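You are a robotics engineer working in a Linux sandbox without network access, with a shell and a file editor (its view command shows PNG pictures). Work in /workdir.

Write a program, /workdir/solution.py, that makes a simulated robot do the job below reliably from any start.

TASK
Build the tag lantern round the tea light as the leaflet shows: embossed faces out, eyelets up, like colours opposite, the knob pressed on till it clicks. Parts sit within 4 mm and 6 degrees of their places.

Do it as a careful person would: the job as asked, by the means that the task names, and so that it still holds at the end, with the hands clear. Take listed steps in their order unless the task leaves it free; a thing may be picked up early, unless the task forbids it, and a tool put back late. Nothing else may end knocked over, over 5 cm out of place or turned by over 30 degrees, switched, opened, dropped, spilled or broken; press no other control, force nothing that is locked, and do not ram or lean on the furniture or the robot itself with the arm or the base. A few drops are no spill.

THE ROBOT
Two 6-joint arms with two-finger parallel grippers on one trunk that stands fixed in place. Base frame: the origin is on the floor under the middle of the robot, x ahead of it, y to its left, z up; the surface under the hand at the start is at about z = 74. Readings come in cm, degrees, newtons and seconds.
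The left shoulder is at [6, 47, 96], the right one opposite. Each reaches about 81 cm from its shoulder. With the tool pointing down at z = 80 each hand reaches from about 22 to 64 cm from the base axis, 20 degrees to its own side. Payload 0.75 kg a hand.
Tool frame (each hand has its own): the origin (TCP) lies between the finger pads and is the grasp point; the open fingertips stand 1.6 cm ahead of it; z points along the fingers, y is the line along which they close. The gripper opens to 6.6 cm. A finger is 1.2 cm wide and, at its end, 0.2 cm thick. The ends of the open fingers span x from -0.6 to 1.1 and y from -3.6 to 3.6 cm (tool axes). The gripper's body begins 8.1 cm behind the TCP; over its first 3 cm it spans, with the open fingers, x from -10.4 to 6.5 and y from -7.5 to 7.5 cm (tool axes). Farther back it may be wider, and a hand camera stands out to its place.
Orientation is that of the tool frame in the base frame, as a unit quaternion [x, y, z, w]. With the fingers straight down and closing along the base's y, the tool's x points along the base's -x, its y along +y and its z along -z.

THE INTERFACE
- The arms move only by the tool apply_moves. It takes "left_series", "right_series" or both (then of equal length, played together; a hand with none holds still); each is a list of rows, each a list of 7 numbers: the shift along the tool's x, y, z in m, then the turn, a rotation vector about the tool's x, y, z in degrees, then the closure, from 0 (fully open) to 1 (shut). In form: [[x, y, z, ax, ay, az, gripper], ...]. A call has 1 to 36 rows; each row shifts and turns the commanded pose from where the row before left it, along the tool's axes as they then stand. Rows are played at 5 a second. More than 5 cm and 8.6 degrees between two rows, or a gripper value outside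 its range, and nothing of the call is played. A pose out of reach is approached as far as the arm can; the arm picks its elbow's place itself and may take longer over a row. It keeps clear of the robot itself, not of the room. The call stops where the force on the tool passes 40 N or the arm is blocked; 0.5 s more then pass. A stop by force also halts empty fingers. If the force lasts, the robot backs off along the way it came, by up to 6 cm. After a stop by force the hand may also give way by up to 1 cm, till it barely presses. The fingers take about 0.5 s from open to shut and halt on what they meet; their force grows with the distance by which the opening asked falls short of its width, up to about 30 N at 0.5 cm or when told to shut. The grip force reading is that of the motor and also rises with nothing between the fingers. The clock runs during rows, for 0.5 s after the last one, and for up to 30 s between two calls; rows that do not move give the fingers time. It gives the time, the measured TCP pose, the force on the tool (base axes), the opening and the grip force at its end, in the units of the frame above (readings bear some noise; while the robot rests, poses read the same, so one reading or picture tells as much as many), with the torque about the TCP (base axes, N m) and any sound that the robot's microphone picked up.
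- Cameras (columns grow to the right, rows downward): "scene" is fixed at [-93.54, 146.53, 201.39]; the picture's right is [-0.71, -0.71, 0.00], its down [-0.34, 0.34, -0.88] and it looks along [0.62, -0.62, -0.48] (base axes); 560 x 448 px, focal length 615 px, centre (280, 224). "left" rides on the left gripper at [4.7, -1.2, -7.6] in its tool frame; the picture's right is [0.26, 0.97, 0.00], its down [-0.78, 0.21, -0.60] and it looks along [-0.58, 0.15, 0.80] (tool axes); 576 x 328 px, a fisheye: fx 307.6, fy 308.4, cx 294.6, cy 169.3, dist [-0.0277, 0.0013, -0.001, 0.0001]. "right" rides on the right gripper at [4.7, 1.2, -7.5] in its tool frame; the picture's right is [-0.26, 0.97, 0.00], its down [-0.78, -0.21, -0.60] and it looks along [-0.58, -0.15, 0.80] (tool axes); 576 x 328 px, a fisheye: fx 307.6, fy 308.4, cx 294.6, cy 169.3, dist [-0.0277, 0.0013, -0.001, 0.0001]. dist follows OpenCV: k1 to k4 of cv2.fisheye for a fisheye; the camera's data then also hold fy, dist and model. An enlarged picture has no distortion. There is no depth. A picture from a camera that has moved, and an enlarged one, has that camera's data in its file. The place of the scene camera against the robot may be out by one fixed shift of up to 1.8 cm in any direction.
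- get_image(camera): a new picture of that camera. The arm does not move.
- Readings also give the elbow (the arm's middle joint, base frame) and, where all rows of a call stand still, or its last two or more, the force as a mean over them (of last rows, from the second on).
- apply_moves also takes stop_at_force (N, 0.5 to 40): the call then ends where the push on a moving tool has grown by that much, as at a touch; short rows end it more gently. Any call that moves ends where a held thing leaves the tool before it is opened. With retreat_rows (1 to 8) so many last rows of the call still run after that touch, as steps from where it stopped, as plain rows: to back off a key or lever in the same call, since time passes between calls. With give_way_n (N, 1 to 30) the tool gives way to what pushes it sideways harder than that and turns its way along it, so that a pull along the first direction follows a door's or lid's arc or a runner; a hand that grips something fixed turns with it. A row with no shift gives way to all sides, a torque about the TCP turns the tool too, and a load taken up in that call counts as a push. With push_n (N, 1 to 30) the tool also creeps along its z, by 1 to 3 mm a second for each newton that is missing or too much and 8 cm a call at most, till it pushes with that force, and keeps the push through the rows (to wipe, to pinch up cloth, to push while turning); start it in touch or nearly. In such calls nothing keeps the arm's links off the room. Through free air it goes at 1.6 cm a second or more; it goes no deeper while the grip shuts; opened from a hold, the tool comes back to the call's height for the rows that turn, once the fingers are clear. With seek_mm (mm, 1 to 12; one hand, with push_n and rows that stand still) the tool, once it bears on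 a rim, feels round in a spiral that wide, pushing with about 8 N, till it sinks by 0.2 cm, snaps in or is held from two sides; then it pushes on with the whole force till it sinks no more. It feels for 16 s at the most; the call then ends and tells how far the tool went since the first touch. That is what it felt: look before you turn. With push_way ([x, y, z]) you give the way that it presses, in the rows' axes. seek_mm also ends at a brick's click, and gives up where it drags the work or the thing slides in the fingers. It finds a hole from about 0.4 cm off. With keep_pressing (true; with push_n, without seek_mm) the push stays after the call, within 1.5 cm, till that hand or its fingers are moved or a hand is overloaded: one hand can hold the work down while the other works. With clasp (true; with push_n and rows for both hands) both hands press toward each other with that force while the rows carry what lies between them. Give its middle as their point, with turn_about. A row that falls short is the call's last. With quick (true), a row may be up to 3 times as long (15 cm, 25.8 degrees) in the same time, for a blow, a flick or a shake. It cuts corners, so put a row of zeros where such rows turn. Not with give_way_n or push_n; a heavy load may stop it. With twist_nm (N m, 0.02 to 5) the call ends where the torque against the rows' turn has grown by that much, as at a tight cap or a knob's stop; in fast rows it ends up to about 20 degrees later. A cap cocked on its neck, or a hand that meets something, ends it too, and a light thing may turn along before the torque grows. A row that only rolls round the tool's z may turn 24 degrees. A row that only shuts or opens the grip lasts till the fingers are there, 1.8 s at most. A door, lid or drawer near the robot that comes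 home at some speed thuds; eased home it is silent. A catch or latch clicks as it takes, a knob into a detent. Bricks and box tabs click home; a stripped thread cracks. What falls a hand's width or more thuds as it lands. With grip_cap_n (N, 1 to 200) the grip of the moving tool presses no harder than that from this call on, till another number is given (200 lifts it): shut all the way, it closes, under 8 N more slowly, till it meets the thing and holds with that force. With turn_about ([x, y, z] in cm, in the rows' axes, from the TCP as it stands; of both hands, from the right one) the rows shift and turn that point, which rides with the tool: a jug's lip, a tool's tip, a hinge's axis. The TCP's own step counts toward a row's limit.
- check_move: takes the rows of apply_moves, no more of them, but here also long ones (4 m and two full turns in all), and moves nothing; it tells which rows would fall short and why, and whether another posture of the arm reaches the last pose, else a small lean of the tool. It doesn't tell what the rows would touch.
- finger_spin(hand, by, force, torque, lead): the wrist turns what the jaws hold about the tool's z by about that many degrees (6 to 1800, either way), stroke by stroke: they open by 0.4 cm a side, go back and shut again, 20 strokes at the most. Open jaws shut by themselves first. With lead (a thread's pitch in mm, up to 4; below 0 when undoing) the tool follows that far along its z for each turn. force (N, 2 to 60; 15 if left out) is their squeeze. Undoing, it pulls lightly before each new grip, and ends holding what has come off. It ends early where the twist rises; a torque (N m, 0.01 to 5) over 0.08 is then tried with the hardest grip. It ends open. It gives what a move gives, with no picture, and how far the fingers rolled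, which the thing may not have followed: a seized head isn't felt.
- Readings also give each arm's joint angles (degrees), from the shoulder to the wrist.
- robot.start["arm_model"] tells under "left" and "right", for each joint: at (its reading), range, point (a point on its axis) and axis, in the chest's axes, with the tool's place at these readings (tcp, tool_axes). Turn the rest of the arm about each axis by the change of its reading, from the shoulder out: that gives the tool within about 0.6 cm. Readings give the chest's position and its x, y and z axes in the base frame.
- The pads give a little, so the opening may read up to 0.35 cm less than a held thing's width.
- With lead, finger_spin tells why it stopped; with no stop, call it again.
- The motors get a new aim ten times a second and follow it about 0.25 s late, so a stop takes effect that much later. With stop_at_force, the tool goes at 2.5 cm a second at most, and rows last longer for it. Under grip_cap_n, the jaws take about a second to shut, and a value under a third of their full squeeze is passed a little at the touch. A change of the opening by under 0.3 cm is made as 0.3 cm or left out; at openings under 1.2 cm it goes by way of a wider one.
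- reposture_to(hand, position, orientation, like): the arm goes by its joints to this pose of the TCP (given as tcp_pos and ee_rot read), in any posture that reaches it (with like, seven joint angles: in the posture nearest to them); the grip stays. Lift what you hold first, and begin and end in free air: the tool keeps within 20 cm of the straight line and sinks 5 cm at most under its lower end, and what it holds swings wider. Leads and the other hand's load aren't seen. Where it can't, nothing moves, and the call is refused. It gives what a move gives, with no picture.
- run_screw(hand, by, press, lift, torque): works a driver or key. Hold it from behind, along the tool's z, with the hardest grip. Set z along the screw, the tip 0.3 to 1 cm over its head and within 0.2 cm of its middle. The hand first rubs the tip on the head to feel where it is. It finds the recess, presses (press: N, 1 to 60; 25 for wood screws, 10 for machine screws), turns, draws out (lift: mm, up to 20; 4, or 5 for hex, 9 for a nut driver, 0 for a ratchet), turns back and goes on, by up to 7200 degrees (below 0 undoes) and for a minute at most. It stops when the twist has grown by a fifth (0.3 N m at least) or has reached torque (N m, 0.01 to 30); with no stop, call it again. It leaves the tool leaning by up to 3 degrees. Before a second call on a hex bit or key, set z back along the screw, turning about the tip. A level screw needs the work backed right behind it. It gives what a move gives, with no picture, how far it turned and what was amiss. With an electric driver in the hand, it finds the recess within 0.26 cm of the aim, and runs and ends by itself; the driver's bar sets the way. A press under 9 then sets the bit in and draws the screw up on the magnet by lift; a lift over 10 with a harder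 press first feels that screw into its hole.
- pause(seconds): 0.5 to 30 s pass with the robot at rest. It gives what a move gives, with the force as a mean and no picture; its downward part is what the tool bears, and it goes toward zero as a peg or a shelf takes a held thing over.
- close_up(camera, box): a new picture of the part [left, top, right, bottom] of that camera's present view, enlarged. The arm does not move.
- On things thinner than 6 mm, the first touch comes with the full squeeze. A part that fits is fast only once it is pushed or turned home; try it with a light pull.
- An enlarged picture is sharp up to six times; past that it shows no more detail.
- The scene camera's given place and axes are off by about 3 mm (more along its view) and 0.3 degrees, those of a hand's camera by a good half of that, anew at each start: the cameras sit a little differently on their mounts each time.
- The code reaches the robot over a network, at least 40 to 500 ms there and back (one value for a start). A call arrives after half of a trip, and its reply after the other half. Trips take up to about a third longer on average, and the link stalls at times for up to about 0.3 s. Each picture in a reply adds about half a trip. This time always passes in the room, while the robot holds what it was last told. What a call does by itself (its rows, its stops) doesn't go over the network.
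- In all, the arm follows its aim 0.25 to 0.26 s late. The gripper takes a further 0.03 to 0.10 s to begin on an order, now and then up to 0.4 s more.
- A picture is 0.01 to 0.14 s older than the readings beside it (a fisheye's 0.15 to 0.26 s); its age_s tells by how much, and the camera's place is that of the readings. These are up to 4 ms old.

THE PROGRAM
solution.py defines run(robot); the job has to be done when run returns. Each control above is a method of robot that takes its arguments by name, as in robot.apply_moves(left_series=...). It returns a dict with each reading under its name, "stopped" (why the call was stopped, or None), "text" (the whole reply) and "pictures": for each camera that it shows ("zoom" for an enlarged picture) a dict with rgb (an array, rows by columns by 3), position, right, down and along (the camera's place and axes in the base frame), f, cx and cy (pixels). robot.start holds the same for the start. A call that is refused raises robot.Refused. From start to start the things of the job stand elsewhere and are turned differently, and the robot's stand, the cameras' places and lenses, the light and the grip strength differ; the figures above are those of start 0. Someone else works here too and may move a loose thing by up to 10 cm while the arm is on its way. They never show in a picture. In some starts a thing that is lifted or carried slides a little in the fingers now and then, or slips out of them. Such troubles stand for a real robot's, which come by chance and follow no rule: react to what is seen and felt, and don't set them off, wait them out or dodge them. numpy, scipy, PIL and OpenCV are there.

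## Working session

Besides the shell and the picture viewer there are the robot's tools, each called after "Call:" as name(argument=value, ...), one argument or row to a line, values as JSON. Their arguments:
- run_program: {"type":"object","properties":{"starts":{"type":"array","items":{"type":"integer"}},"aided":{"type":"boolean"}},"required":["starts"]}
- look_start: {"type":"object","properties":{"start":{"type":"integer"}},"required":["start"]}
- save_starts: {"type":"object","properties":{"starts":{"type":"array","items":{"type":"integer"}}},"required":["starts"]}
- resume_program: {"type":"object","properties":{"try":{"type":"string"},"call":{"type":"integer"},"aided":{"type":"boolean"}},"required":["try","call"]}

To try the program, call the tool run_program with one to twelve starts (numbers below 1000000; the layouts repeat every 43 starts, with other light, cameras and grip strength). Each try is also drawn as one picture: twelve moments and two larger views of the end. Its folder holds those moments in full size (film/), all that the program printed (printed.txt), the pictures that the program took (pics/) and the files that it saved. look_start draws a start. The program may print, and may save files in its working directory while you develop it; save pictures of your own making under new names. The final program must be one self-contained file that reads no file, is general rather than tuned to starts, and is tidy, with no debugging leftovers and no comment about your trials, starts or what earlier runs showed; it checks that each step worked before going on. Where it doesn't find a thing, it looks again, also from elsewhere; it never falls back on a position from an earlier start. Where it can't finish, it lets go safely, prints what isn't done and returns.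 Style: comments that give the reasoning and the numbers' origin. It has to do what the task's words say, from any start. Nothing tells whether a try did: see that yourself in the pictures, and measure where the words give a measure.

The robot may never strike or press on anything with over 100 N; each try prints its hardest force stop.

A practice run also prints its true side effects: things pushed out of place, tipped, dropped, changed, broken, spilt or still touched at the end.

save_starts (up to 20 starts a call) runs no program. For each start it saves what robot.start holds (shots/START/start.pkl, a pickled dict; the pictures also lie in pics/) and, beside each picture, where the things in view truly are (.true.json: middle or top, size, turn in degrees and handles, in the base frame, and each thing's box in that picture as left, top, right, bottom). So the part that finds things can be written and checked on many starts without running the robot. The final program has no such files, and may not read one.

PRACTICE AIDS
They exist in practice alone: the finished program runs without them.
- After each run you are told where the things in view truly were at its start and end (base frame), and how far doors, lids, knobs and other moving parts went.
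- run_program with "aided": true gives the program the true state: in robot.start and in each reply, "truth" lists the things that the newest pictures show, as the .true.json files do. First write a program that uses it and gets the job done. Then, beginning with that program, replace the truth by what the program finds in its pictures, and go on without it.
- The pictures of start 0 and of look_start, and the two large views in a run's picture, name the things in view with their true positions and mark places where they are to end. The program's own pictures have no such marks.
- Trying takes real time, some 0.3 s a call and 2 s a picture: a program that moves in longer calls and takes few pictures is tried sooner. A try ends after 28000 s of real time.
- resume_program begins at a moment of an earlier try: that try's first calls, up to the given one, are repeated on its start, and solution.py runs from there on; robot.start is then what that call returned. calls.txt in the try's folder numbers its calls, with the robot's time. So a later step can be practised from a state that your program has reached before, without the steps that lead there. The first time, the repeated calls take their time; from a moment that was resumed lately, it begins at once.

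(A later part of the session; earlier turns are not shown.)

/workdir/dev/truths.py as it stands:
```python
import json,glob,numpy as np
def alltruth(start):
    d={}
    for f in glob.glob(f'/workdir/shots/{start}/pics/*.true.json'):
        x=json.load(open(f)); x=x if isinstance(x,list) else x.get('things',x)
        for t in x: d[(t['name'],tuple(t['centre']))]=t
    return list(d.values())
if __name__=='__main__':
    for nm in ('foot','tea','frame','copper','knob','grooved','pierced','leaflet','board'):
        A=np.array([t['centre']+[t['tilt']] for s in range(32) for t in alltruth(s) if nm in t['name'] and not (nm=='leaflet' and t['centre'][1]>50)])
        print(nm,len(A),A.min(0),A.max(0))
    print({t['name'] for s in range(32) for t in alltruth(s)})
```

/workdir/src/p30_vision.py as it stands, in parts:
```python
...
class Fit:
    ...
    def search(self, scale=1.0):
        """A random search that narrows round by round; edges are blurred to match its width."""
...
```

```bash
cd /workdir && cat src/p40_arm.py; cat dev/full.py; cat dev/summ.sh; cat dev/ed.py
```

```text
# ======================================================================================
# The arms.
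# ======================================================================================

class Kinematics:
    """The six real joints of robot.start["arm_model"] (its third one is a dummy)."""

    JOINTS = [0, 1, 3, 4, 5, 6]

    def __init__(self, model, chest):
        self.home = np.array(model["at"])[self.JOINTS]
        self.limits = np.array(model["range"])[self.JOINTS]
        self.points = apply(chest, np.array(model["point"])[self.JOINTS])
        self.axes = unit(np.array(model["axis"])[self.JOINTS]) @ chest[:3, :3].T
        self.tool = chest @ rigid(model["tcp"], model["tool_axes"])

    def chain(self, joints):
        """The tool's pose, and a point on each joint's axis with that axis."""
        R, shift = np.eye(3), np.zeros(3)
        points, axes = np.empty((6, 3)), np.empty((6, 3))
        for i, angle in enumerate(joints - self.home):
            points[i], axes[i] = R @ self.points[i] + shift, R @ self.axes[i]
            R = R @ turn(self.axes[i] * angle)
            shift = points[i] - R @ self.points[i]
        return pose(shift, R) @ self.tool, points, axes

    def forward(self, joints):
        return self.chain(joints)[0]

    def posture(self, T):
        """Rough joint angles for a pose, elbow up and wrist bent down; None if out of reach.

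        By the arm model both links are 30.3 cm long, the upper one is set off by 11.3
        degrees, and the TCP lies 20 cm beyond the wrist."""
        wrist = T[:3, 3] - 20 * T[:3, 2] - self.points[1]
        far = np.linalg.norm(wrist)
        if far > 60.5:
            return None
        bend, slope = np.arccos(far / 60.6) / RAD, np.arccos(wrist[2] / far) / RAD
        R = turn([0, -slope - bend, 0]) @ turn([0, 0, -bearing(wrist)]) @ T[:3, :3]
        mirror = np.sign(self.axes[0, 2])  # the left arm counts its rolling joints the other way
        return np.array([mirror * bearing(wrist), slope - bend - 11.3, 2 * bend + 11.3,
                         mirror * bearing(R[:, 2]), tilt_of(R), mirror * bearing([-R[2, 0], R[2, 1]])])

    def solve(self, T, joints):
        """Joint angles for a pose, by damped Newton steps from `joints`; None if out of reach."""
        for _ in range(30):
            now, points, axes = self.chain(joints)
            miss = np.r_[T[:3, 3] - now[:3, 3], cv2.Rodrigues(T[:3, :3] @ now[:3, :3].T)[0].ravel() / RAD]
            if np.abs(miss).max() < 2e-3:
                return joints
            J = np.vstack([RAD * np.cross(axes, now[:3, 3] - points).T, axes.T])
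            step = J.T @ np.linalg.solve(J @ J.T + 1e-5 * np.eye(6), miss)
            joints = joints + step * min(1.0, 25 / np.abs(step).max())
        return None


def is_easy(joints):
    """Inside the joints' ranges, clear of a straight elbow or wrist, where the arm stalls or swings
    round, and with the elbow at most 8 cm farther out than the shoulder: a wall stands beside the table."""
    outward = -30 * np.sin(joints[0] * RAD) * np.sin(joints[1] * RAD)
    return outward < 8 and ((joints > [-170, -100, 24, -125, 14, -168]) & (joints < [170, 67, 165, 125, 122, 168])).all()


# How far a hand may truly be from its readings: at first, and once the offsets are known.
RAW_DOUBT = (1.2, 1.2, 0.8, 3.5, 3.5, 3.0)
HAND_DOUBT = (0.25, 0.25, 0.25, 0.5, 0.5, 0.7)
SOFTNESS = np.array([1, 1, 1, 3, 3, 3])  # of the joints, against each other: the wrist has the smaller motors


class Link:
    """The robot, its latest readings, and whether it has heard something click home."""

    def __init__(self, robot):
        self.robot, self.readings, self.clicked = robot, robot.start, False

    def call(self, control, **arguments):
        try:
            reply = getattr(self.robot, control)(**arguments)
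        except self.robot.Refused as refusal:
            raise Trouble(f"{control} was refused: {refusal}") from refusal
        if "time_s" in reply:
            self.readings = reply
        self.clicked |= any(line.startswith("heard") and ("snap" in line or "click" in line)
                            for line in reply["text"].splitlines())
        return reply


class Arm:
    """One arm, with what has been learnt about its errors.

    Three poses are kept apart: the commanded one, the one that the motors read (which
    trails the command by the joints' friction) and the true one (the readings plus fixed
    joint offsets, plus what the latest picture showed beyond them)."""

    def __init__(self, link, side):
        start = link.robot.start
        self.link, self.side = link, side
        chest = rigid(start["chest position"], start["chest axes"])
        self.kinematics = Kinematics(start["arm_model"][side], chest)
        self.shoulder = self.kinematics.points[1]
        self.command = self.read_pose()
        self.closure = 0.0
        self.offsets = np.zeros(6)
        self.seen_error = np.eye(4)
        self.doubt = RAW_DOUBT
        # Per joint, command minus reading = sag + direction * friction; both are learnt.
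        self.lag = np.c_[np.zeros(6), [0.35, 0.65, 0.2, 0.2, 0.1, 0.2]]
        self.lag_doubt = np.array([np.diag([0.2, 0.12]) ** 2] * 6)
        picture = start["pictures"][side]
        self.lens = {key: value for key, value in picture.items() if key != "rgb"}
        self.gain = white_balance(picture["rgb"], np.ones(3))
        self.mount = inverse(self.command) @ rigid(picture["position"], [picture[axis] for axis in ("right", "down", "along")])
        # What is held rides on the pads; it can slide on them and pivot about the closing line.
        self.pads = Body(np.eye(4), doubt=(0.2, 0.12, 0.2, 0.8, 2.0, 1.0))
        self.held = None
        self.refresh()

    def refresh(self):
        """New bodies for the hand and its camera; earlier pictures keep theirs."""
        self.hand = Body(self.pose(), make_hand(round(self.reading("opening"), 1)), doubt=self.doubt, name=self.side)
        self.camera = Body(self.mount, parent=self.hand)
        self.pads.parent = self.hand

    def hold(self, part, grip):
        """The fingers have shut on a part; `grip` is the tool's pose in the part's frame."""
        self.pads.T = np.eye(4)
        part.T, part.parent, self.held = inverse(grip), self.pads, part

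    def carrying(self, T):
        """The tool's pose that brings the held part to pose T."""
        return T @ inverse(self.pads.T @ self.held.T)

    def reading(self, name):
        return self.link.readings[f"{self.side}_{name}"]

    def read_pose(self):
        return pose(self.reading("tcp_pos"), Rotation.from_quat(self.reading("ee_rot")).as_matrix())

    def joints(self):
        """The motors' angles; the pose reading gives them more finely than their own readings."""
        rough = np.array(self.reading("joint angles"))[Kinematics.JOINTS]
        fine = self.kinematics.solve(self.read_pose(), rough)
        return rough if fine is None or np.abs(fine - rough).max() > 3 else fine

    def pose(self, joints=None):
        return self.seen_error @ self.kinematics.forward((self.joints() if joints is None else joints) + self.offsets)

    def posture(self, T):
        """Rough motor angles for a true pose, or None where the arm would move badly."""
        joints = self.kinematics.posture(T)
        return joints - self.offsets if joints is not None and is_easy(joints - self.offsets) else None

    def bodies(self, joints=None, opening=None):
        """The hand, the forearm and what is held, as (shape, pose), here or at other joint angles."""
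        T, points, axes = self.kinematics.chain((self.joints() if joints is None else joints) + self.offsets)
        T = self.seen_error @ T
        forearm = pose(points[2], np.c_[np.cross(axes[2], axes[3]), axes[2], axes[3]])
        hand = self.hand.shape if opening is None else make_hand(opening)
        return [(hand, T), (FOREARM, forearm)] + ([(self.held.shape, T @ self.pads.T @ self.held.T)] if self.held else [])

    def correct(self, T):
        """A picture has shown that the tool is truly at T."""
        error = T @ inverse(self.pose()) @ self.seen_error
        self.seen_error = rigid(error[:3, 3], error[:3, :3].T)  # else rounding would treble each time

    def solve(self, T, near=None):
        near = self.joints() if near is None else near
        joints = self.kinematics.solve(inverse(self.seen_error) @ T, near + self.offsets)
        return None if joints is None else joints - self.offsets

    def reach(self, T, near=None):
        joints = self.solve(T, near)
        if joints is None:
            raise Trouble(f"the {self.side} arm can't reach {np.round(T[:3, 3])}")
        return joints

    def rows_through(self, path):
        """Rows that lead the command through these joint angles, one row for each."""
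        rows = []
        for joints in path:
            T = self.kinematics.forward(joints)
            step = inverse(self.command) @ T
            parts = int(max(np.linalg.norm(step[:3, 3]) / 4.9, np.linalg.norm(turn_of(step)) / 8.5)) + 1
            spin = turn_of(step) / parts
            for k in range(parts):
                rows.append([*(turn(-k * spin) @ step[:3, 3] / parts / 100), *spin, self.closure])
            self.command = T
        return rows

    def play(self, rows, **options):
        for first in range(0, len(rows), 36):
            series = [[float(value) for value in row] for row in rows[first:first + 36]]
            reply = self.link.call("apply_moves", **{f"{self.side}_series": series}, **options)
            if reply["stopped"]:
                self.lose_command()
                break
        self.refresh()
        if "left the tool" in (reply["stopped"] or ""):
            raise Slipped("it slipped out of the fingers")
        return reply

    def lose_command(self):
        """After a stop or a felt move the command lies somewhere near the reading."""
        self.command = self.read_pose()
        self.lag[:, 0] = 0
        self.lag_doubt[:, 0, 0] += 0.5 ** 2

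    def follow(self, path, free=True, **options):
        """Moves through joint angles, each joint's command leading by its friction.

        `free` says that nothing is touched, so the lag at the end tells of the joints alone."""
        first = self.joints()
        before, way, aims = first, np.zeros(6), []
        for joints in path:
            # Under 0.06 degrees (0.5 mm) a joint is better left resting in its dead band.
            step = joints - before
            way = np.where(np.abs(step) > 0.06, np.sign(step), way)
            before = np.where(np.abs(step) > 0.06, joints, before)
            aims.append(joints + self.lag[:, 0] + 0.9 * way * self.lag[:, 1])
        reply = self.play(self.rows_through(aims + aims[-1:]), **options)
        if free:
            miss = difference(self.pose(), self.pose(path[-1]))
            if reply["stopped"] or np.linalg.norm(miss[:3]) > 2.5 or np.linalg.norm(miss[3:]) > 6:
                self.lose_command()
                raise Trouble(f"the {self.side} arm was held up on its way ({reply['stopped']})")
            self.learn_lag(aims[-1], way, first)
        return reply

    def learn_lag(self, aim, way, first):
        """One Kalman step for each joint that has moved the way it was led."""
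        now = self.joints()
        travelled = np.abs(now - first).sum()
        for i, noise in enumerate((0.06, 0.08, 0.08, 0.4, 0.2, 0.4)):
            P = self.lag_doubt[i] + np.diag([1e-3, 1e-4]) * (0.2 + travelled / 5)
            if way[i]:
                h = np.array([1.0, way[i]])
                gain = P @ h / (h @ P @ h + noise ** 2)
                self.lag[i] += gain * (aim[i] - now[i] - h @ self.lag[i])
                self.lag[i, 1] = np.clip(self.lag[i, 1], 0, 1.2)
                P = P - np.outer(gain, h @ P)
            self.lag_doubt[i] = P

    def line(self, *poses, step=2.0, **options):
        """Moves the true tool along straight lines, `step` cm (or thrice as many degrees) a row."""
        path, joints, here = [], self.joints(), self.pose()
        for T in poses:
            way = difference(T, here)
            count = int(max(np.linalg.norm(way[:3]) / step, np.linalg.norm(way[3:]) / (3 * step))) + 1
            for part in np.arange(1, count + 1) / count:
                joints = self.reach(between(here, T, part), joints)
                path.append(joints)
            here = T
        return self.follow(path, **options)

    def settle(self, T, within=0.04, tries=8, point=(0, 0, 0)):
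        """Repeats a short move until that point of the tool is `within` so many cm of its aim."""
        for _ in range(tries):
            if np.abs(apply(self.pose(), point) - apply(T, point)).max() < within:
                break
            self.line(T)

    def dipped(self, joints, point, z):
        """These joint angles with the shoulder alone turned until a point of the tool is at height z."""
        for _ in range(3):
            T, points, axes = self.kinematics.chain(joints + self.offsets)
            at = apply(self.seen_error @ T, point)
            joints = joints + np.eye(6)[1] * (z - at[2]) / (RAD * np.cross(axes[1], at - points[1])[2])
        return joints

    def bear_down(self, joints, depth):
        """Commands the tool `depth` cm below where it is held up at these joint angles. Each joint is
        wound up in proportion to its lever, so the push is straight down though the arm is springy."""
        T, points, axes = self.kinematics.chain(joints + self.offsets)
        levers = RAD * np.cross(axes, T[:3, 3] - points)[:, 2]
        wind = -levers * SOFTNESS
        aim = joints + self.lag[:, 0] + wind * depth / -(wind @ levers)
        return self.play(self.rows_through([aim, aim]))

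    def grip(self, opening, **options):
        """Opens or shuts the fingers to that many cm, and tells what they then read."""
        self.closure = float(np.clip(1 - opening / 6.55, 0, 1))
        self.play([[0] * 6 + [self.closure]] * 2, **options)
        return self.reading("opening")


class Trouble(Exception):
    """A step can't be done."""


class Slipped(Trouble):
    """What was held has fallen."""


class Lost(Trouble):
    """A part isn't where it was thought to be."""

    def __init__(self, part):
        super().__init__(f"the {part.name} isn't where it should be")
        self.part = part
import sys; sys.path.insert(0,'/workdir/dev')
from dev import *
def run(robot):
    try:
        c=Builder(robot); c.build(); c.clear_hands(); log('ALL DONE')
    except Exception: log(traceback.format_exc())
#!/bin/bash
# summary of a run
for d in /workdir/runs/$1_start*; do echo "== $(basename $d): $(grep -c 'confirm True' $d/log.txt) in; $(tail -2 $d/log.txt | grep -v '^$' | tail -1 | cut -c1-110); measures $(grep -c ' measure ' $d/log.txt)"; grep -h "RECOVER\|confirm False\|plan NONE" $d/log.txt | cut -c1-${2:-130} | head -${3:-6}; grep -h -o "^[0-9]* .*heard: [a-z]*" $d/moves.txt | awk '{printf "%s:%s ",$1,$NF}'; echo; done
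def sub(f,a,b,n=1):
    f='/workdir/src/'+f if '/' not in f else f
    s=open(f).read(); assert s.count(a)>=1,(f,a); assert n==0 or s.count(a)==1,('many',f,a); open(f,'w').write(s.replace(a,b))
def cut(f,a,b,new):
    f='/workdir/src/'+f; s=open(f).read(); i=s.index(a); j=s.index(b,i) if b else len(s); open(f,'w').write(s[:i]+new+s[j:])
```

```bash
cd /workdir && cat dev/dev.py; cat dev/feas.py | head -80; ls runs | tail -5; ls dev
```

```text
"""instrumentation for the src program"""
from load import *
import load, io, traceback, os
LOG=open('log.txt','w'); CALLS=open('moves.txt','w'); NC=[0]; T0=time.time(); TRUTH={}; NSAVE=[0]; SAVE=[True]
def log(*a): print('%4d %4.0fs'%(NC[0],time.time()-T0),*a,file=LOG,flush=True)
def save(name,ims,cols=None,sc=1.):
    if not SAVE[0]: return
    NSAVE[0]+=1; sheet(ims,cols or min(len(ims),4),sc,out='v%04d_%03d_%s.jpg'%(NC[0],NSAVE[0],name.replace(' ','')))
_call=Link.call
def call(self,control,**kw):
    NC[0]+=1; r=_call(self,control,**kw)
    for t in r.get('truth') or []:
        L=TRUTH.setdefault(t['name'],[]); L[:]=[u for u in L if ('post' in t['name'] or 'tag' in t['name']) and 'board' not in t['name'] and np.linalg.norm(np.subtract(u['centre'],t['centre']))>2]+[t]
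    if 'time_s' in r:
        side='left' if 'left_series' in kw else 'right'
        print(NC[0],control,side,len(kw.get(side+'_series',[])),{k:v for k,v in kw.items() if 'series' not in k},'t',r['time_s'],r[side+'_tcp_pos'],'q',r[side+'_joint angles'],'F',r[side+'_contact_force'],'op',r[side+'_opening'],'STOP '+str(r['stopped']) if r['stopped'] else '',[l for l in r['text'].split('\n') if not l.startswith(('time_s','left_','right_','chest','truth','left joints allow','right joints allow'))],file=CALLS,flush=True)
    return r
Link.call=call
MID={'foot':-1.1,'tea light':1.8,'frame':.5,'roof':1.575,'knob':0,'post':6.7,'tag':5.4}
def err(part):
    key={'post':'grooved','tag':'pierced','roof':'copper'}.get(part.name,part.name); c=apply(part.world,[0,0,MID[part.name]])
    ts=[t for n,L in TRUTH.items() if key in n for t in L]
    s='%s at %s yaw %.0f tilt %.1f'%(part.name,c,yaw_of(part.world),tilt_of(part.world))
    if not ts: return s
    t=min(ts,key=lambda t:np.linalg.norm(c-t['centre']))
    return s+' | err %s yaw %.0f true tilt %s'%(c-t['centre'],wrap(yaw_of(part.world)-t['yaw'],90),t['tilt'])
def after(cls,name):
    def deco(g):
        f=getattr(cls,name)
        def w(self,*a,**k):
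            r=f(self,*a,**k); g(self,r,*a,**k); return r
        setattr(cls,name,w)
    return deco
LAST=[None]
@after(Fit,'polish')
def _(self,r,*a,**k): LAST[0]=self
def show(name,F=None,sc=1.):
    F=F or LAST[0]; save(name,[overlay(v,F.targets) for v in F.views],sc=sc)
@after(Survey,'examine')
def _(self,r,arm,part,place,*a): log('  examine',part.name,place,'share %.2f'%r[0]); save('ex_'+part.name,[overlay(r[1],[part])])
@after(Survey,'solve_offsets')
def _(self,r,s):
    if len(s)==6: log('offsets',self.left.offsets,self.right.offsets,'misfit %.1f'%r,err(self.foot))
@after(Survey,'inspect')
def _(self,r,arm,part,place): log('inspect',r,np.array(LAST[0].support()),err(part)); show('in_'+part.name)
@after(Survey,'find_board')
def _(self,r,*a): log('board',[round(LAST[0].support(p)[0],2) for p in r],err(r[0]),err(r[-1])); show('board')
@after(Survey,'overlook')
def _(self,r,*a): save('over',[v.rgb[::-1,::-1,::-1].clip(0,255).astype('u1') for v in r])
SEAT=[None]
def before(cls,name):
    def deco(g):
        f=getattr(cls,name)
        def w(self,*a,**k):
            g(self,*a,**k); return f(self,*a,**k)
        setattr(cls,name,w)
    return deco
def grip_text(G):
    z=G[:3,2]; return 'lean %.0f toward %.0f x %s'%(np.arccos(np.clip(-z[2],-1,1))/RAD,bearing(z),G[:3,0])
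@after(Hands,'plan')
def _(self,r,arm,part,*a):
    if r is None: log('plan NONE',part.name); dump(f'fail_{NC[0]}_plan',self); return
    log('plan',arm.side,part.name,'pick',grip_text(part.world@r[0]),'seat',grip_text(r[2]@r[0]),r[2][:3,3],'tilt',round(tilt_of(r[2])),'q',*[q.round() for q in (arm.posture(part.world@r[0]),arm.posture(r[2]@r[0])) if q is not None])
@before(Builder,'recover')
def _(self,arm,part,trouble):
    log('!! RECOVER',part.name,repr(trouble),[f'{f.name}:{f.lineno}' for f in traceback.extract_tb(trouble.__traceback__) if f.name!='w'])
    checkpoint(self,'rec%d'%NC[0])
    if isinstance(trouble,Lost): log('   support',np.array(LAST[0].support())); show('lost')
@after(Arm,'bear_down')
def _(self,r,j,d): log('  bear %.1f'%d,difference(self.pose(),self.pose(j)),'F',self.reading('contact_force'),self.reading('ft_torque'),r['stopped'] or '',[l for l in r['text'].split('\n') if 'heard' in l])
@after(Hands,'take')
def _(self,r,arm,part,*a): log('took',np.array(LAST[0].support()),'open',arm.reading('opening'),'F',arm.reading('contact_force'),err(part))
@before(Arm,'settle')
def _(self,T,within=0,*a,**k):
    if within==.1: show('take'); log('  at grip',np.array(LAST[0].support()),err(LAST[0].targets[0]))
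@after(Arm,'settle')
def _(self,r,T,within=0,tries=0,point=(0,0,0)): log('  settled',(apply(self.pose(),point)-apply(T,point))*10,'mm')
@before(Builder,'insert')
def _(self,arm,joint,seat,base): SEAT[0]=(seat,base,joint,arm.held)
def rel(self):
    seat,base,joint,part=SEAT[0]; e=inverse(self.aim(seat,base))@part.world
    return 'rel %s %s'%(e[:3,3]-[0,0,joint.depth],turn_of(e).round(1))
@after(Hands,'measure')
def _(self,F,arm,base,*a,**k):
    log('  measure',rel(self),*(['grooves',np.array([apply(inverse(arm.held.world)@p.world,(POST_LENGTH-1)*UP)[:2] for p in base]).round(2).tolist()] if arm.held.name=='tag' else []),'sup',[round(F.support(b)[0],2) for b in F.targets],'pads',arm.pads.T[:3,3],turn_of(arm.pads.T).round(1),'tops',[(apply(b.T,POST_LENGTH*UP)[:2]-PITCH*np.sign(b.T[:2,3])).round(2).tolist() for b in base if b.shape is POST]); show('m_'+arm.held.name,F)
@after(Arm,'line')
def _(self,r,*poses,**k):
    if k.get('free',True)==False: log('  touchy line miss',difference(self.pose(),poses[-1]),'F',self.reading('contact_force'),r['stopped'] or '')
@after(Builder,'confirm')
def _(self,r,arm,part,seat):
    e=inverse(seat.world)@part.world; log('confirm',r,e[:3,3],turn_of(e).round(1),np.array(LAST[0].support(part)),err(part)); show('c_'+part.name)
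@after(Hands,'line_up')
def _(self,r,arm,goal,points,within):
    grip=arm.pads.T@arm.held.T; m=points.mean(0); z=apply(goal,m)[2]; pt=apply(grip,m)
    log('  lined up',((apply(inverse(goal)@arm.pose(arm.dipped(arm.joints(),pt,z))@grip,points)-points)[:,:2]*10).round(1).tolist(),rel(self))
@after(Hands,'dip')
def _(self,r,arm,d): log('  dipped',rel(self),'F',arm.reading('contact_force'))
@after(Hands,'side_views')
def _(self,r,*a): log('  side %.2f'%LAST[0].support()[0],err(self.foot))
KD=[]
@after(Arm,'play')
def _(self,r,*a,**k):
    q=self.joints(); c=self.kinematics.solve(self.command,q)
    if c is None or r['stopped']: return
    T,P,A=self.kinematics.chain(q); F=np.array(self.reading('contact_force')); M=np.array(self.reading('ft_torque'))
    KD.append(np.r_[self.side=='left',c-q,np.cross(A,(T[:3,3]-P)/100)@F+A@M])
    if len(KD)%20==0: np.save('kd.npy',KD)
@after(Builder,'find_lantern')
def _(self,r,arm): log('foot',np.array(LAST[0].support()),err(self.foot))
@after(Builder,'building_place')
def _(self,r): log('place',r[:2,3],round(yaw_of(r)),r is self.foot.T)
@after(Builder,'fit')
def _(self,r,arm,part,*a): checkpoint(self,'%02d'%len(self.built))
SHAPES={k:v for k,v in vars(load).items() if isinstance(v,Shape)}
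class P(pickle.Pickler):
    def persistent_id(self,o):
        if isinstance(o,Link): return 'link'
        if isinstance(o,Shape):
            for k,v in SHAPES.items():
                if v is o: return k
def checkpoint(cell,name):
    with open(f'cp_{name}.pkl','wb') as f: P(f).dump((NC[0],cell))
    log('== checkpoint',name)
def dump(name,cell,*extra):
    with open(f'{name}.pkl','wb') as f: P(f).dump(({k:v for k,v in cell.link.readings.items() if k not in('pictures','truth')},cell,extra))
def offline(path):
    class R: start={}
    link=Link(R)
    class U(pickle.Unpickler):
        def persistent_load(self,k): return link if k=='link' else SHAPES[k]
    link.readings,cell,extra=U(open(path,'rb')).load(); return cell,extra
def dump_on_trouble(cls,name):
    f=getattr(cls,name)
    def w(self,*a,**k):
        try: return f(self,*a,**k)
        except Trouble as t:
            log('!!',name,t)
            try: dump(f'fail_{NC[0]}_{name}',self,[list(x) if hasattr(x,'__next__') else x for x in a],k)
            except Exception as e: log('no dump',e)
            raise
    setattr(cls,name,w)
for n in ('travel','viewpoint'): dump_on_trouble(Cell,n)
def restore(robot,path):
    link=Link(robot)
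    class U(pickle.Unpickler):
        def persistent_load(self,k): return link if k=='link' else SHAPES[k]
    NC[0],cell=U(open(path,'rb')).load(); return cell
"""a Builder whose things stand at their true places (tilts ignored)"""
import sys; sys.path.insert(0,'/workdir/dev')
from load import *
from truths import alltruth
def mock(s):
    class R: start=pickle.load(open(f'/workdir/shots/{s}/start.pkl','rb'))
    c=Builder(R); T=alltruth(s); T=T if isinstance(T,list) else [t for v in T.values() for t in (v if isinstance(v,list) else [v])]
    g=lambda k:[t for t in T if k in t['name']]
    def at(k,dz): t=g(k)[0]; return upright(np.array(t['centre'])+dz*UP,t['yaw'])
    c.foot.T=at('foot',1.1); c.tea_light.T=at('tea',-1.8); c.frame.T=at('frame',-.5); c.roof.T=at('copper',-1.575); c.knob.T=at('knob',0)
    c.things=[c.foot,c.tea_light,c.frame,c.roof,c.knob]
    for key,shape,places in (('post board',POST_BOARD,POST_PLACES),('tag board',TAG_BOARD,TAG_PLACES)):
        if not g(key): return None
        t=g(key)[0]; b=Body(upright([*t['centre'][:2],BOARD_Z],t['yaw']+90),shape,name='board')
        ps=[Body(upright((x,y,0),180),POST if shape is POST_BOARD else PINK_TAG,b,name='post' if shape is POST_BOARD else 'tag') for x,y in places]
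        c.things+=[b]+ps
        if shape is POST_BOARD: c.posts=ps
        else: c.tags=ps
    x=c.tags[0].parent.at[0]; c.table_front=x-19
    c.furniture.append(Body(np.eye(4),Shape().solid(np.vstack([box_corners((x+f,x+45),(-60,30),(z,)) for f,z in ((15,74),(29.5,101))]),edges=False)))
    return c
if __name__=='__main__':
  for s in range(32):
    c=mock(s)
    if c is None: print(s,'no truth'); continue
    c.foot.T=c.building_place(); out=[]
    rel=apply(inverse(c.posts[0].parent.T),c.tea_light.at)[:2]
    def ok(arm,part,z):
        j=JOINTS[part.shape]; offers=[(0,c.foot.T@S) for S in spun(pose(z*UP),90 if part.name in('frame','roof') else 30)]
        r=c.plan(arm,part,j.grips(),lambda _:offers,j.depth+2); c.things.remove(part); return '' if r else 'NO '+part.name
    out.append(ok(c.left,c.tea_light,-.5))
    for p in c.posts+c.tags: c.things.remove(p)
    out+= [ok(c.left,c.frame,11),ok(c.right,c.roof,12),ok(c.right,c.knob,16.7)]
    print(s,rel.round(0),*[o for o in out if o],end=' | ')
033_start21
033_start22
033_start23
033_start24
033_start25
__pycache__
a1.py
a2.py
a3.py
a4.py
a5.py
a6.py
a7.py
b1.py
b2.py
b3.py
b4.py
b5.py
b6.py
dev.py
dims.py
e1.py
e2.py
ed.py
exp.py
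f2.py
f3.py
f4.py
f5.py
feas.py
fit0.py
full.py
lib0.py
lib1.py
load.py
make.sh
meas.py
summ.sh
t1.py
t2.py
t3.py
t4.py
truths.py
```

```bash
cd /workdir && grep -n "plan \|measure\|touchy\|settled\|confirm" runs/033_start25/log.txt | sed -n 1,75p | cut -c1-210 | awk 'NR>8' | head -62
```

```text
34: 106  135s   settled [-0.11 -0.32  0.35] mm
35: 107  137s   touchy line miss [ 0.11 -0.1   0.37 -0.05 -0.09 -0.02] F [-5.8, 7.5, 2.6] 
37: 113  143s confirm True [-0.01 -0.03  0.08] [ 0.4 -0.1 -0.1] [  0.87 194.  ] tea light at [35.38 -7.11 77.58] yaw 49 tilt 0.4 | err [0.58 0.79 0.08] yaw -9 true tilt 0
39: 113  143s plan left post pick lean 20 toward -7 x [-0.93  0.12 -0.34] seat lean 20 toward -81 x [-0.15  0.93 -0.34] [38.97 -9.69 74.6 ] tilt 0 q [ 37.  43.  74. -16.  44.  35.] [ 60.  64.  35.   6.  61. -27
40: 114  144s plan left post pick lean 20 toward -7 x [-0.93  0.12 -0.34] seat lean 20 toward -81 x [-0.15  0.93 -0.34] [38.97 -9.69 74.6 ] tilt 0 q [ 37.  43.  74. -16.  44.  35.] [ 60.  64.  35.   6.  61. -27
42: 125  152s   settled [ 0.58 -0.51  0.41] mm
44: 127  153s   touchy line miss [ 0.04 -0.16 -0.27 -0.13  0.54 -0.13] F [1.2, -1.9, -3.0] 
46: 135  165s   measure rel [ 0.71 -0.05  0.82] [ 0.6 -1.1  0.1] sup [0.91, 0.92] pads [ 0.16  0.06 -0.02] [ 0.3  0.4 -0.2] tops []
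48: 140  170s   measure rel [ 0.2  -0.11  0.46] [-8.5  7.6 -0.9] sup [0.96, 0.81] pads [ 0.16  0.06 -0.03] [ 0.3  0.5 -0. ] tops []
49: 148  175s   settled [ 1.26  2.25 -2.74] mm
50: 149  179s   touchy line miss [ 0.13 -0.2   0.35 -0.55 -0.12  0.26] F [-7.5, 11.9, 2.8] 
52: 155  184s confirm True [ 0.01 -0.   -0.03] [ 0.1 -0.   1. ] [  0.91 832.  ] post at [38.74 -9.75 81.27] yaw 100 tilt 0.1 | err [ 0.34  0.85 -0.03] yaw 1 true tilt 0
54: 155  184s plan left post pick lean 20 toward -7 x [-0.93  0.12 -0.34] seat lean 20 toward -81 x [-0.15  0.93 -0.34] [ 32.5  -10.72  74.6 ] tilt 0 q [ 31.  39.  82. -14.  39.  29.] [ 66.  55.  51.   4.  53. 
55: 156  186s plan left post pick lean 20 toward -7 x [-0.93  0.12 -0.34] seat lean 20 toward -81 x [-0.15  0.93 -0.34] [ 32.5  -10.72  74.6 ] tilt 0 q [ 31.  39.  82. -14.  39.  29.] [ 66.  55.  51.   4.  53. 
57: 164  192s   settled [-0.47  0.01 -0.25] mm
59: 166  194s   touchy line miss [-0.28 -0.04 -0.19 -0.28  0.22  0.15] F [0.4, -0.9, -4.8] 
61: 174  207s   measure rel [ 0.36 -0.    1.09] [-0.1  0.3 -0.3] sup [0.95, 0.91, 0.77] pads [-0.08  0.02 -0.03] [ 0.2 -0.5  0.1] tops []
63: 179  213s   measure rel [ 0.17 -0.28  0.24] [-8.1  6.9 -0.4] sup [0.91, 0.9, 0.81] pads [-0.07  0.03  0.02] [ 0.3 -0.1  0.1] tops []
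64: 183  216s   settled [ 0.45  0.45 -0.46] mm
65: 184  219s   touchy line miss [ 0.24 -0.51  1.78 -1.6  -0.71 -0.14] F [-4.1, 9.2, 9.3] 
66: 185  220s   touchy line miss [ 0.15 -0.12 -0.1   0.03 -0.28  0.17] F [2.8, -5.7, -3.7] 
68: 189  226s   measure rel [-0.21 -0.17  0.53] [-0.9  0.7 -1.2] sup [0.93, 0.89, 0.76] pads [-0.1   0.03 -0.02] [0.3 1.  0. ] tops []
70: 194  231s   measure rel [-0.32 -0.38  0.38] [-8.2  7.8 -0.3] sup [0.94, 0.87, 0.84] pads [-0.09  0.03 -0.  ] [0.2 0.9 0. ] tops []
71: 202  236s   settled [-0.81  0.57 -0.48] mm
72: 203  240s   touchy line miss [ 0.23 -0.46  1.79 -1.53 -0.72 -0.22] F [-5.4, 11.7, 9.3] 
73: 204  241s   touchy line miss [-0.    0.08 -0.27  0.42 -0.05 -0.1 ] F [-0.3, -2.1, -3.7] 
75: 208  247s   measure rel [ 0.   -0.15  0.39] [-0.6 -1.  -1.2] sup [0.91, 0.91, 0.78] pads [-0.1   0.02 -0.02] [0.4 3.2 0.3] tops []
77: 213  252s   measure rel [-0.09 -0.39  0.36] [-8.4  7.5 -0.2] sup [0.92, 0.88, 0.86] pads [-0.13  0.03  0.  ] [0.3 3.4 0. ] tops []
78: 214  253s   settled [ 0.01 -0.11 -0.12] mm
79: 215  256s   touchy line miss [ 0.24 -0.58  1.86 -1.55 -0.61 -0.19] F [-5.1, 10.8, 9.6] 
80: 216  257s   touchy line miss [ 0.1  -0.01 -0.07  0.51 -0.08  0.06] F [0.7, 0.4, -2.8] 
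82: 220  262s   measure rel [-0.14 -0.2   0.51] [-0.7 -0.3 -1.3] sup [0.93, 0.9, 0.78] pads [-0.15  0.02 -0.01] [0.3 5.1 0.2] tops []
84: 225  269s   measure rel [-0.2  -0.29  0.46] [-7.9  7.7 -0.2] sup [0.92, 0.91, 0.82] pads [-0.15  0.03  0.  ] [0.3 5.1 0.1] tops []
85: 233  275s   settled [0.86 0.04 0.64] mm
86: 234  278s   touchy line miss [ 0.14 -0.6   1.78 -1.51 -0.71 -0.35] F [-4.7, 9.1, 9.3] 
87: 235  279s   touchy line miss [ 0.07  0.01 -0.23  0.26 -0.02  0.05] F [1.1, -3.1, -3.7] 
89: 239  285s   measure rel [-0.08 -0.12  0.38] [-0.7  0.1 -1.5] sup [0.86, 0.91, 0.76] pads [-0.15  0.02  0.  ] [0.3 6.2 0.3] tops []
91: 244  290s   measure rel [-0.29 -0.04  0.52] [-7.9  8.2 -0.3] sup [0.87, 0.91, 0.81] pads [-0.17  0.02  0.01] [0.2 6.3 0.1] tops []
92: 252  296s   settled [0.83 0.63 1.08] mm
93: 253  299s   touchy line miss [-0.05 -0.14  0.29 -0.21 -0.22 -0.17] F [-5.1, 11.2, 1.7] 
95: 259  304s confirm True [-0.03  0.03 -0.02] [-0.1  0.1  0.1] [  0.88 832.  ] post at [ 32.75 -11.74  81.28] yaw 103 tilt 0.2 | err [ 0.35  1.36 -0.02] yaw 0 true tilt 0
97: 259  304s plan left post pick lean 20 toward -7 x [-0.93  0.12 -0.34] seat lean 20 toward -77 x [-0.21  0.92 -0.34] [37.5  -4.15 74.6 ] tilt 0 q [ 24.  36.  88. -11.  35.  20.] [ 58.  47.  66.   6.  46. -26
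98: 260  306s plan left post pick lean 20 toward -7 x [-0.93  0.12 -0.34] seat lean 20 toward -77 x [-0.21  0.92 -0.34] [37.5  -4.15 74.6 ] tilt 0 q [ 24.  36.  88. -11.  35.  20.] [ 58.  47.  66.   6.  46. -26
100: 269  312s   settled [ 0.09 -0.77 -0.21] mm
102: 271  314s   touchy line miss [-0.22 -0.11 -0.38 -0.43  0.55  0.22] F [2.2, -1.4, -4.3] 
104: 279  326s   measure rel [ 1.   -0.19  0.96] [-0.3 -0.  -0.8] sup [0.95, 0.85, 0.95, 0.87] pads [ 0.04  0.   -0.11] [-0.5 -0.1  0. ] tops []
106: 284  332s   measure rel [-0.07 -0.27  0.3 ] [-8.4  7.2 -0.3] sup [0.93, 0.81, 0.96, 0.86] pads [ 0.04  0.01 -0.09] [-0.5 -0.  -0.1] tops []
107: 292  337s   settled [ 0.55 -0.51  1.  ] mm
108: 293  341s   touchy line miss [-0.02 -0.    0.33 -0.3  -0.26 -0.11] F [-4.9, 8.1, 2.2] 
110: 299  347s confirm True [-0.01 -0.01 -0.03] [-0.1  0.1 -0.8] [  0.89 760.  ] post at [37.64 -4.64 81.27] yaw 103 tilt 0.2 | err [ 0.54  0.86 -0.03] yaw 1 true tilt 0
112: 299  347s plan left post pick lean 20 toward -7 x [-0.93  0.12 -0.34] seat lean 20 toward -76 x [-0.23  0.91 -0.34] [31.54 -6.19 74.6 ] tilt 0 q [17. 34. 92. -8. 32. 11.] [ 65.  45.  71.   3.  42. -17.]
113: 300  349s plan left post pick lean 20 toward -7 x [-0.93  0.12 -0.34] seat lean 20 toward -76 x [-0.23  0.91 -0.34] [31.54 -6.19 74.6 ] tilt 0 q [17. 34. 92. -8. 32. 11.] [ 65.  45.  71.   3.  42. -17.]
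115: 309  357s   settled [ 0.43 -0.56 -0.62] mm
117: 311  359s   touchy line miss [-0.24 -0.18 -0.48 -0.76  0.65  0.04] F [0.4, -0.4, -3.8] 
119: 320  375s   measure rel [ 0.46 -0.54  1.15] [-0.7 -0.3  0. ] sup [0.91, 0.7, 0.78, 0.84, 0.83] pads [ 0.05 -0.   -0.15] [-0.4 -0.1  0. ] tops []
121: 325  380s   measure rel [-0.17 -0.45  0.28] [-8.6  7.6 -0.3] sup [0.87, 0.74, 0.77, 0.89, 0.8] pads [ 0.04  0.   -0.14] [-0.3  0.2 -0. ] tops []
122: 333  385s   settled [0.69 0.81 0.15] mm
123: 334  389s   touchy line miss [ 0.03 -0.04  0.31 -0.23 -0.12 -0.23] F [-4.6, 9.0, 3.3] 
125: 340  397s confirm True [-0.02  0.04  0.  ] [ 0.1  0.2 -1. ] [  0.86 844.  ] post at [31.58 -6.21 81.3 ] yaw 103 tilt 0.2 | err [0.68 0.69 0.  ] yaw 0 true tilt 0
127: 341  399s plan right tag pick lean 0 toward -167 x [ 0.02 -1.    0.  ] seat lean 0 toward -12 x [-0.97 -0.25 -0.  ] [34.65 -5.43 76.2 ] tilt 0 q [ 16.  40.  71.  -3.  73. -77.] [56. 36. 75. -3. 73. 40.]
129: 347  405s   settled [ 0.05  0.57 -0.91] mm
131: 349  407s   touchy line miss [ 0.01  0.03 -0.87 -0.2   0.9   0.04] F [1.0, 0.5, -3.2] 
```

```bash
cd /workdir && for d in runs/032_start* runs/033_start*; do python3 - "$d" <<'E'
import sys,re
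d=sys.argv[1]; out=[]; n=0; dips=0
for l in open(d+'/log.txt'):
    if ' measure ' in l: n+=1
    if 'dipped' in l: dips+=1
    m=re.search(r'confirm (\w+) .*\] (tea light|post|tag|frame|roof|knob) at',l)
    if m:
        out.append((m[2][:2] if m[2]!='tea light' else 'TL')+str(dips if dips else n//2)+('' if m[1]=='True' else '!')); n=dips=0
print(d[5:].ljust(12),' '.join(out))
E
done
```

```text
032_start0   TL1 po2 po1 po1 po1 ta3 ta1 ta1 ta1 fr2 ro2 kn1
032_start1   TL2 po1 po1 po1 po4 ta1 ta2 ta2 ta1 fr1 ro1 kn1
032_start10  TL1 po1 po1 po1 po1 ta5 ta1 ta1 ta1 fr2 ro1 kn3
032_start11  TL1 po3 po1 po1 po1 ta1 ta1 ta2 ta5 fr1 ro1 kn1
032_start12  TL1 po1 po1 po1 po1 ta1 ta1 ta1 ta1! ta1! ta1! ta1! ta1 fr2 ro1 kn2
032_start13  TL1 po1 po2 po1 po1 ta1 ta1 ta1 ta4 fr1! fr1 ro1 kn1
032_start14  TL1 po1 po2 po1 po1
032_start23  
032_start3   TL1 po1 po1 po1 po2 ta3 ta2! ta4! ta1 ta1 ta1 fr1 ro1 kn1
032_start30  TL2 po1 po1 po1 po1 ta1 ta2 ta1 ta1! ta3! ta1! ta1 fr1 ro1 kn2
032_start8   TL1 po1 po1 po1 po1 ta1 ta1 ta1 ta1 fr1 ro1 kn2
032_start9   TL1 po3 po1 po1 po1 ta3 ta1 ta1 ta1 fr1 ro1 kn1
033_start14  TL1 po1 po1 po1 po1 ta9! ta3 ta1 ta2 ta1 fr1 ro1 kn2
033_start15  TL1 po1 po2 po1 po1 ta7 ta1 ta1 ta1 fr1 ro1 kn1
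033_start16  TL1 po1 po1 po1 po1 ta3 ta2 ta1 ta2 fr1 ro1 kn2
033_start17  TL1 po1 po2 po2 po1 ta1 ta1 ta2 ta1 fr2 ro1 kn1
033_start18  TL2 po1 po1 po1 po1 ta5 ta1 ta1 ta1 fr1 ro1 kn1
033_start19  TL1 po1 po1 po1 po1 ta1 ta1! ta1 ta1 ta3 fr1 ro1 kn1
033_start20  TL1 po1 po1 po1 po1 ta6 ta1 ta1 ta2 fr1 ro2 kn2
033_start21  TL1 po1 po1 po1 po1 ta1 ta1 ta3 ta3 fr2 ro1 kn1
033_start22  TL1 po1 po1 po1 po1 ta5 ta1 ta1 ta1 fr1 ro1 kn1
033_start23  TL1 po4 po1 po1 po1 ta3 ta1 ta1 ta1 fr1 ro1 kn3
033_start24  TL1 po1 po1 po1 po1 ta7! ta1 ta1 ta1 ta1! ta2 fr1 ro1 kn1
033_start25  TL1 po1 po5 po1 po1 ta1 ta1 ta1 ta1 fr1 ro1 kn1
```

```bash
cd /workdir && for s in 15 20; do echo "== $s"; awk '/plan right tag/{f=1} f{print} /confirm .* tag/{exit}' runs/033_start$s/log.txt | grep "measure\|lined\|dipped\|plan\|touchy" | sed -E 's/sup \[.*pads/pads/; s/ +/ /g; s/^ ?[0-9]+ [0-9]+s //' | cut -c1-175 | grep -v touchy; done
```

```text
== 15
plan right tag pick lean 0 toward 11 x [ 0.01 -1. -0. ] seat lean 0 toward 87 x [-0.98 -0.2 -0. ] [34.58 -3.37 76.2 ] tilt 0 q [ 15. 38. 73. 1. 70. -76.] [56. 38. 69. 1. 72. 4
measure rel [-0.15 0.09 1.3 ] [ 0.4 0.9 -0. ] grooves [[0.19, -3.26], [0.19, 3.05]] pads [-0. 0.14 -0.12] [-0.1 0. 0. ] tops [[0.04, -0.03], [0.03, -0.02]]
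measure rel [-0.12 -0.02 0.14] [-0.1 0.5 0.1] grooves [[0.13, -3.12], [0.14, 3.17]] pads [-0.01 0.15 -0.12] [-0.1 -0.1 -0. ] tops [[0.02, -0.02], [0.02, -0.02]]
lined up [[0.7, 0.8], [0.9, 0.8]] rel [0.12 0.04 0.39] [-0.2 -0.5 -0.1]
dipped rel [-0.08 0.08 -0.34] [ 0.2 0.4 -0. ] F [-2.8, -4.0, -1.1]
measure rel [-0.28 0.11 1.2 ] [ 0.3 0.6 -0.4] grooves [[0.32, -3.26], [0.28, 3.01]] pads [-0. 0.14 -0.13] [-0.1 -0.1 0.1] tops [[-0.0, 0.03], [0.03, 0.01]]
measure rel [-0.09 -0.08 0.32] [-0.1 0.2 -0.2] grooves [[0.1, -3.05], [0.09, 3.22]] pads [-0. 0.15 -0.13] [-0.1 -0.1 -0. ] tops [[0.01, 0.02], [0.03, 0.0]]
lined up [[-0.4, -0.9], [-0.4, -0.9]] rel [-0.01 -0.12 0.24] [-0.4 -0.1 -0. ]
dipped rel [ 0.03 -0.23 -0.07] [-0.6 -0.1 -0. ] F [0.9, 1.7, 2.8]
measure rel [-0.16 -0.22 1.45] [-0.5 0.2 -0. ] grooves [[0.17, -2.89], [0.16, 3.38]] pads [ 0. 0.14 -0.13] [-0.1 -0. 0. ] tops [[-0.01, 0.03], [0.03, 0.01]]
measure rel [-0.03 0.04 0.28] [-0. 0. 0.1] grooves [[0.03, -3.17], [0.04, 3.1]] pads [-0. 0.15 -0.13] [-0.1 -0.1 -0. ] tops [[-0.0, 0.02], [0.03, 0.01]]
lined up [[-0.3, 0.4], [-0.4, 0.4]] rel [-0. 0.01 0.27] [-0.1 -0.1 0.1]
dipped rel [-0.04 -0.12 0.01] [-0.4 0.1 0.1] F [0.9, 1.3, 3.3]
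measure rel [-0.27 0.01 1.3 ] [-0.1 0.4 0. ] grooves [[0.28, -3.14], [0.29, 3.13]] pads [-0. 0.14 -0.12] [-0.1 -0.1 0. ] tops [[-0.0, 0.02], [0.03, 0.01]]
measure rel [ 0.01 -0.07 0.36] [-0.3 -0.1 0. ] grooves [[-0.02, -3.06], [-0.01, 3.21]] pads [ 0. 0.15 -0.14] [-0.1 -0.1 -0. ] tops [[-0.0, 0.02], [0.03, 0.0]]
lined up [[0.1, -0.5], [0.1, -0.5]] rel [ 0.08 -0.12 0.58] [-0.5 -0.4 0. ]
dipped rel [ 0.08 -0.21 0.01] [-0.4 -0. 0. ] F [0.8, 1.0, 1.9]
measure rel [-0.03 -0.01 1.2 ] [-0. 0.1 -0. ] grooves [[0.03, -3.15], [0.03, 3.18]] pads [ 0. 0.14 -0.13] [-0.1 0. 0.1] tops [[0.06, 0.02], [0.03, 0.01]]
measure rel [-0.01 -0.05 0.45] [-0.2 0.1 0. ] grooves [[0.01, -3.11], [0.01, 3.22]] pads [-0. 0.14 -0.12] [-0.1 -0.1 -0. ] tops [[0.06, 0.02], [0.03, 0.01]]
lined up [[-0.3, -0.8], [-0.2, -0.8]] rel [ 0.01 -0.11 0.25] [-0.4 -0.1 -0.1]
dipped rel [-0.02 -0.08 -0.35] [-0. 0.2 -0.2] F [-3.4, -4.5, 0.4]
measure rel [-0.13 -0.1 1.44] [-0. 0.3 -0.2] grooves [[0.15, -3.04], [0.13, 3.24]] pads [ 0. 0.15 -0.15] [-0.1 -0. 0. ] tops [[-0.0, 0.02], [0.03, 0.01]]
measure rel [-0.04 -0.13 0.34] [-0.4 -0.1 0. ] grooves [[0.04, -2.99], [0.04, 3.27]] pads [-0.01 0.15 -0.12] [-0.1 -0.2 -0. ] tops [[-0.01, 0.02], [0.03, 0.01]]
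lined up [[-0.4, -0.1], [-0.3, -0.1]] rel [ 0.03 -0.08 0.58] [-0.5 -0.4 -0.2]
dipped rel [-0.1 0.04 -0.23] [ 0.2 0.3 -0.2] F [-2.7, -4.0, -0.6]
measure rel [-0.18 0.12 1.25] [ 0.3 0.4 -0.4] grooves [[0.22, -3.27], [0.18, 3.0]] pads [ 0. 0.15 -0.14] [-0.1 -0. 0. ] tops [[-0.0, 0.02], [0.03, 0.01]]
measure rel [0.04 0.07 0.18] [ 0.1 -0.1 0.2] grooves [[-0.06, -3.2], [-0.03, 3.07]] pads [-0. 0.15 -0.13] [-0.1 -0.1 -0. ] tops [[-0.0, 0.02], [0.03, 0.0]]
lined up [[-0.4, 0.4], [-0.5, 0.4]] rel [-0.01 -0. 0.36] [-0.3 -0.2 0.1]
dipped rel [-0.21 0.22 -0.5 ] [ 0.6 0.6 -0. ] F [-3.9, -7.0, -1.1]
measure rel [ 0.06 -0.02 -6.46] [-0. -0.4 -0.3] grooves [[-0.01, -3.09], [-0.04, 3.13]] pads [ 0. 0.15 -0.1 ] [-0.1 0. 0.1] tops [[-0.04, 0.02], [0.05, 0.02]]
== 20
plan right tag pick lean 0 toward -79 x [ 0. -1. 0.] seat lean 0 toward -160 x [ 0.17 -0.98 0. ] [34.82 -6.51 76.2 ] tilt 0 q [ 9. 46. 57. -1. 78. -81.] [ 55. 34. 77. -1. 70. 
measure rel [0. 0.39 1.47] [ 1.2 0.3 -0.6] grooves [[-0.01, 2.69], [0.05, -3.56]] pads [0.02 0.11 0.28] [0. 0.9 0.1] tops [[0.02, 0.02], [0.02, -0.03]]
measure rel [-0.02 0.05 0.52] [-0.1 0.2 -0.2] grooves [[0.01, 3.08], [0.04, -3.17]] pads [0.02 0.11 0.28] [0.1 0.8 0. ] tops [[0.03, 0.03], [0.0, -0.02]]
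lined up [[-0.8, 0.9], [-0.7, 0.9]] rel [-0.12 0.06 0.33] [-0.2 0.5 -0.2]
dipped rel [ 0. 0.22 -0.35] [ 0.5 -0. -0.1] F [-3.7, -3.6, -0.4]
measure rel [-0.13 0.34 1.34] [0.8 0.1 0. ] grooves [[0.13, 2.75], [0.13, -3.49]] pads [0.02 0.11 0.34] [-0. 1. 0.] tops [[0.01, 0.05], [0.0, -0.02]]
measure rel [-0.1 -0.04 0.3 ] [-0. 0.2 0. ] grooves [[0.11, 3.17], [0.1, -3.08]] pads [0.02 0.11 0.3 ] [0.1 0.8 0. ] tops [[0.02, 0.04], [0.0, -0.02]]
lined up [[0.0, -0.3], [0.1, -0.3]] rel [-0.05 -0.08 0.45] [-0.4 0.2 -0.1]
dipped rel [-0.08 -0.05 -0.11] [ 0. 0.1 -0.1] F [-0.3, -1.2, 1.3]
measure rel [-0.09 0.1 1.27] [ 0.1 0.2 -0.1] grooves [[0.09, 3.02], [0.1, -3.22]] pads [0.02 0.1 0.35] [-0. 1. 0.] tops [[0.01, 0.04], [-0.0, -0.02]]
measure rel [-0.11 -0.03 0.52] [-0.3 0.3 0.2] grooves [[0.13, 3.15], [0.11, -3.09]] pads [0.02 0.11 0.28] [0.1 0.8 0.1] tops [[0.02, 0.04], [0.01, -0.02]]
lined up [[-0.2, 0.0], [-0.1, 0.0]] rel [-0.09 -0.07 0.57] [-0.5 0.4 -0. ]
dipped rel [-0.11 0.07 -0.21] [ 0.3 0. -0. ] F [-0.2, -2.4, 1.0]
measure rel [-0.05 0.29 1.12] [ 0.8 0.1 -0. ] grooves [[0.05, 2.8], [0.05, -3.43]] pads [-0. 0.13 0.5 ] [0.1 1. 0.2] tops [[0.01, 0.04], [-0.0, -0.02]]
measure rel [-0.09 0.01 0.1 ] [0. 0.4 0. ] grooves [[0.1, 3.11], [0.09, -3.14]] pads [-0.04 0.11 0.94] [0.1 1. 0.1] tops [[0.02, 0.04], [0.01, -0.02]]
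lined up [[-0.3, 0.6], [-0.4, 0.6]] rel [-0.09 0.01 0.48] [-0.2 0.5 0. ]
dipped rel [-0.2 -0.02 -0.03] [0. 0.4 0. ] F [-2.1, -2.9, 4.2]
measure rel [-0.19 0.01 1.35] [0.2 0.3 0.2] grooves [[0.21, 3.1], [0.19, -3.14]] pads [-0.04 0.1 0.98] [0. 1.2 0. ] tops [[0.01, 0.04], [0.0, -0.02]]
measure rel [-0.21 0.04 0.34] [-0. 0.2 -0. ] grooves [[0.22, 3.08], [0.22, -3.16]] pads [-0.05 0.11 0.95] [0.1 1.1 0. ] tops [[0.02, 0.04], [0.01, -0.02]]
lined up [[0.2, 0.2], [0.2, 0.2]] rel [ 0. -0. 0.17] [-0.1 0.2 -0. ]
dipped rel [-0.06 0.08 -0.43] [ 0.4 -0.1 -0. ] F [-2.6, -3.4, -0.1]
measure rel [-0.01 -0.02 -6.48] [-0.2 0.7 0.3] grooves [[-0.04, 3.13], [-0.07, -3.12]] pads [-0.08 0.12 1.02] [ 0.2 1.2 -0.3] tops [[0.12, 0.06], [0.12, 0.0]]
measure rel [-0.17 0.06 1.42] [-0.2 0.6 0.1] grooves [[0.2, 3.11], [0.19, -3.22]] pads [-0.05 0.1 0.98] [-0. 1.3 0. ] tops [[0.02, -0.07], [0.05, -0.03]]
measure rel [-0.17 -0.15 0.53] [-0.5 0.3 0. ] grooves [[0.18, 3.32], [0.18, -3.01]] pads [-0.04 0.11 0.93] [0.1 1.2 0.1] tops [[0.02, -0.06], [0.03, -0.02]]
lined up [[-0.5, -0.3], [-0.5, -0.3]] rel [-0.07 -0.06 0.19] [-0.3 0.2 0. ]
dipped rel [-0.08 -0.11 -0.52] [-0. -0.2 -0. ] F [1.5, 2.5, 2.5]
measure rel [-0.03 -0.05 -6.91] [-0.1 0.1 0.4] grooves [[0.04, 3.22], [-0.0, -3.12]] pads [-0.09 0.11 1.07] [ 0.1 1.2 -0.3] tops [[0.02, 0.03], [-0.0, 0.07]]
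```

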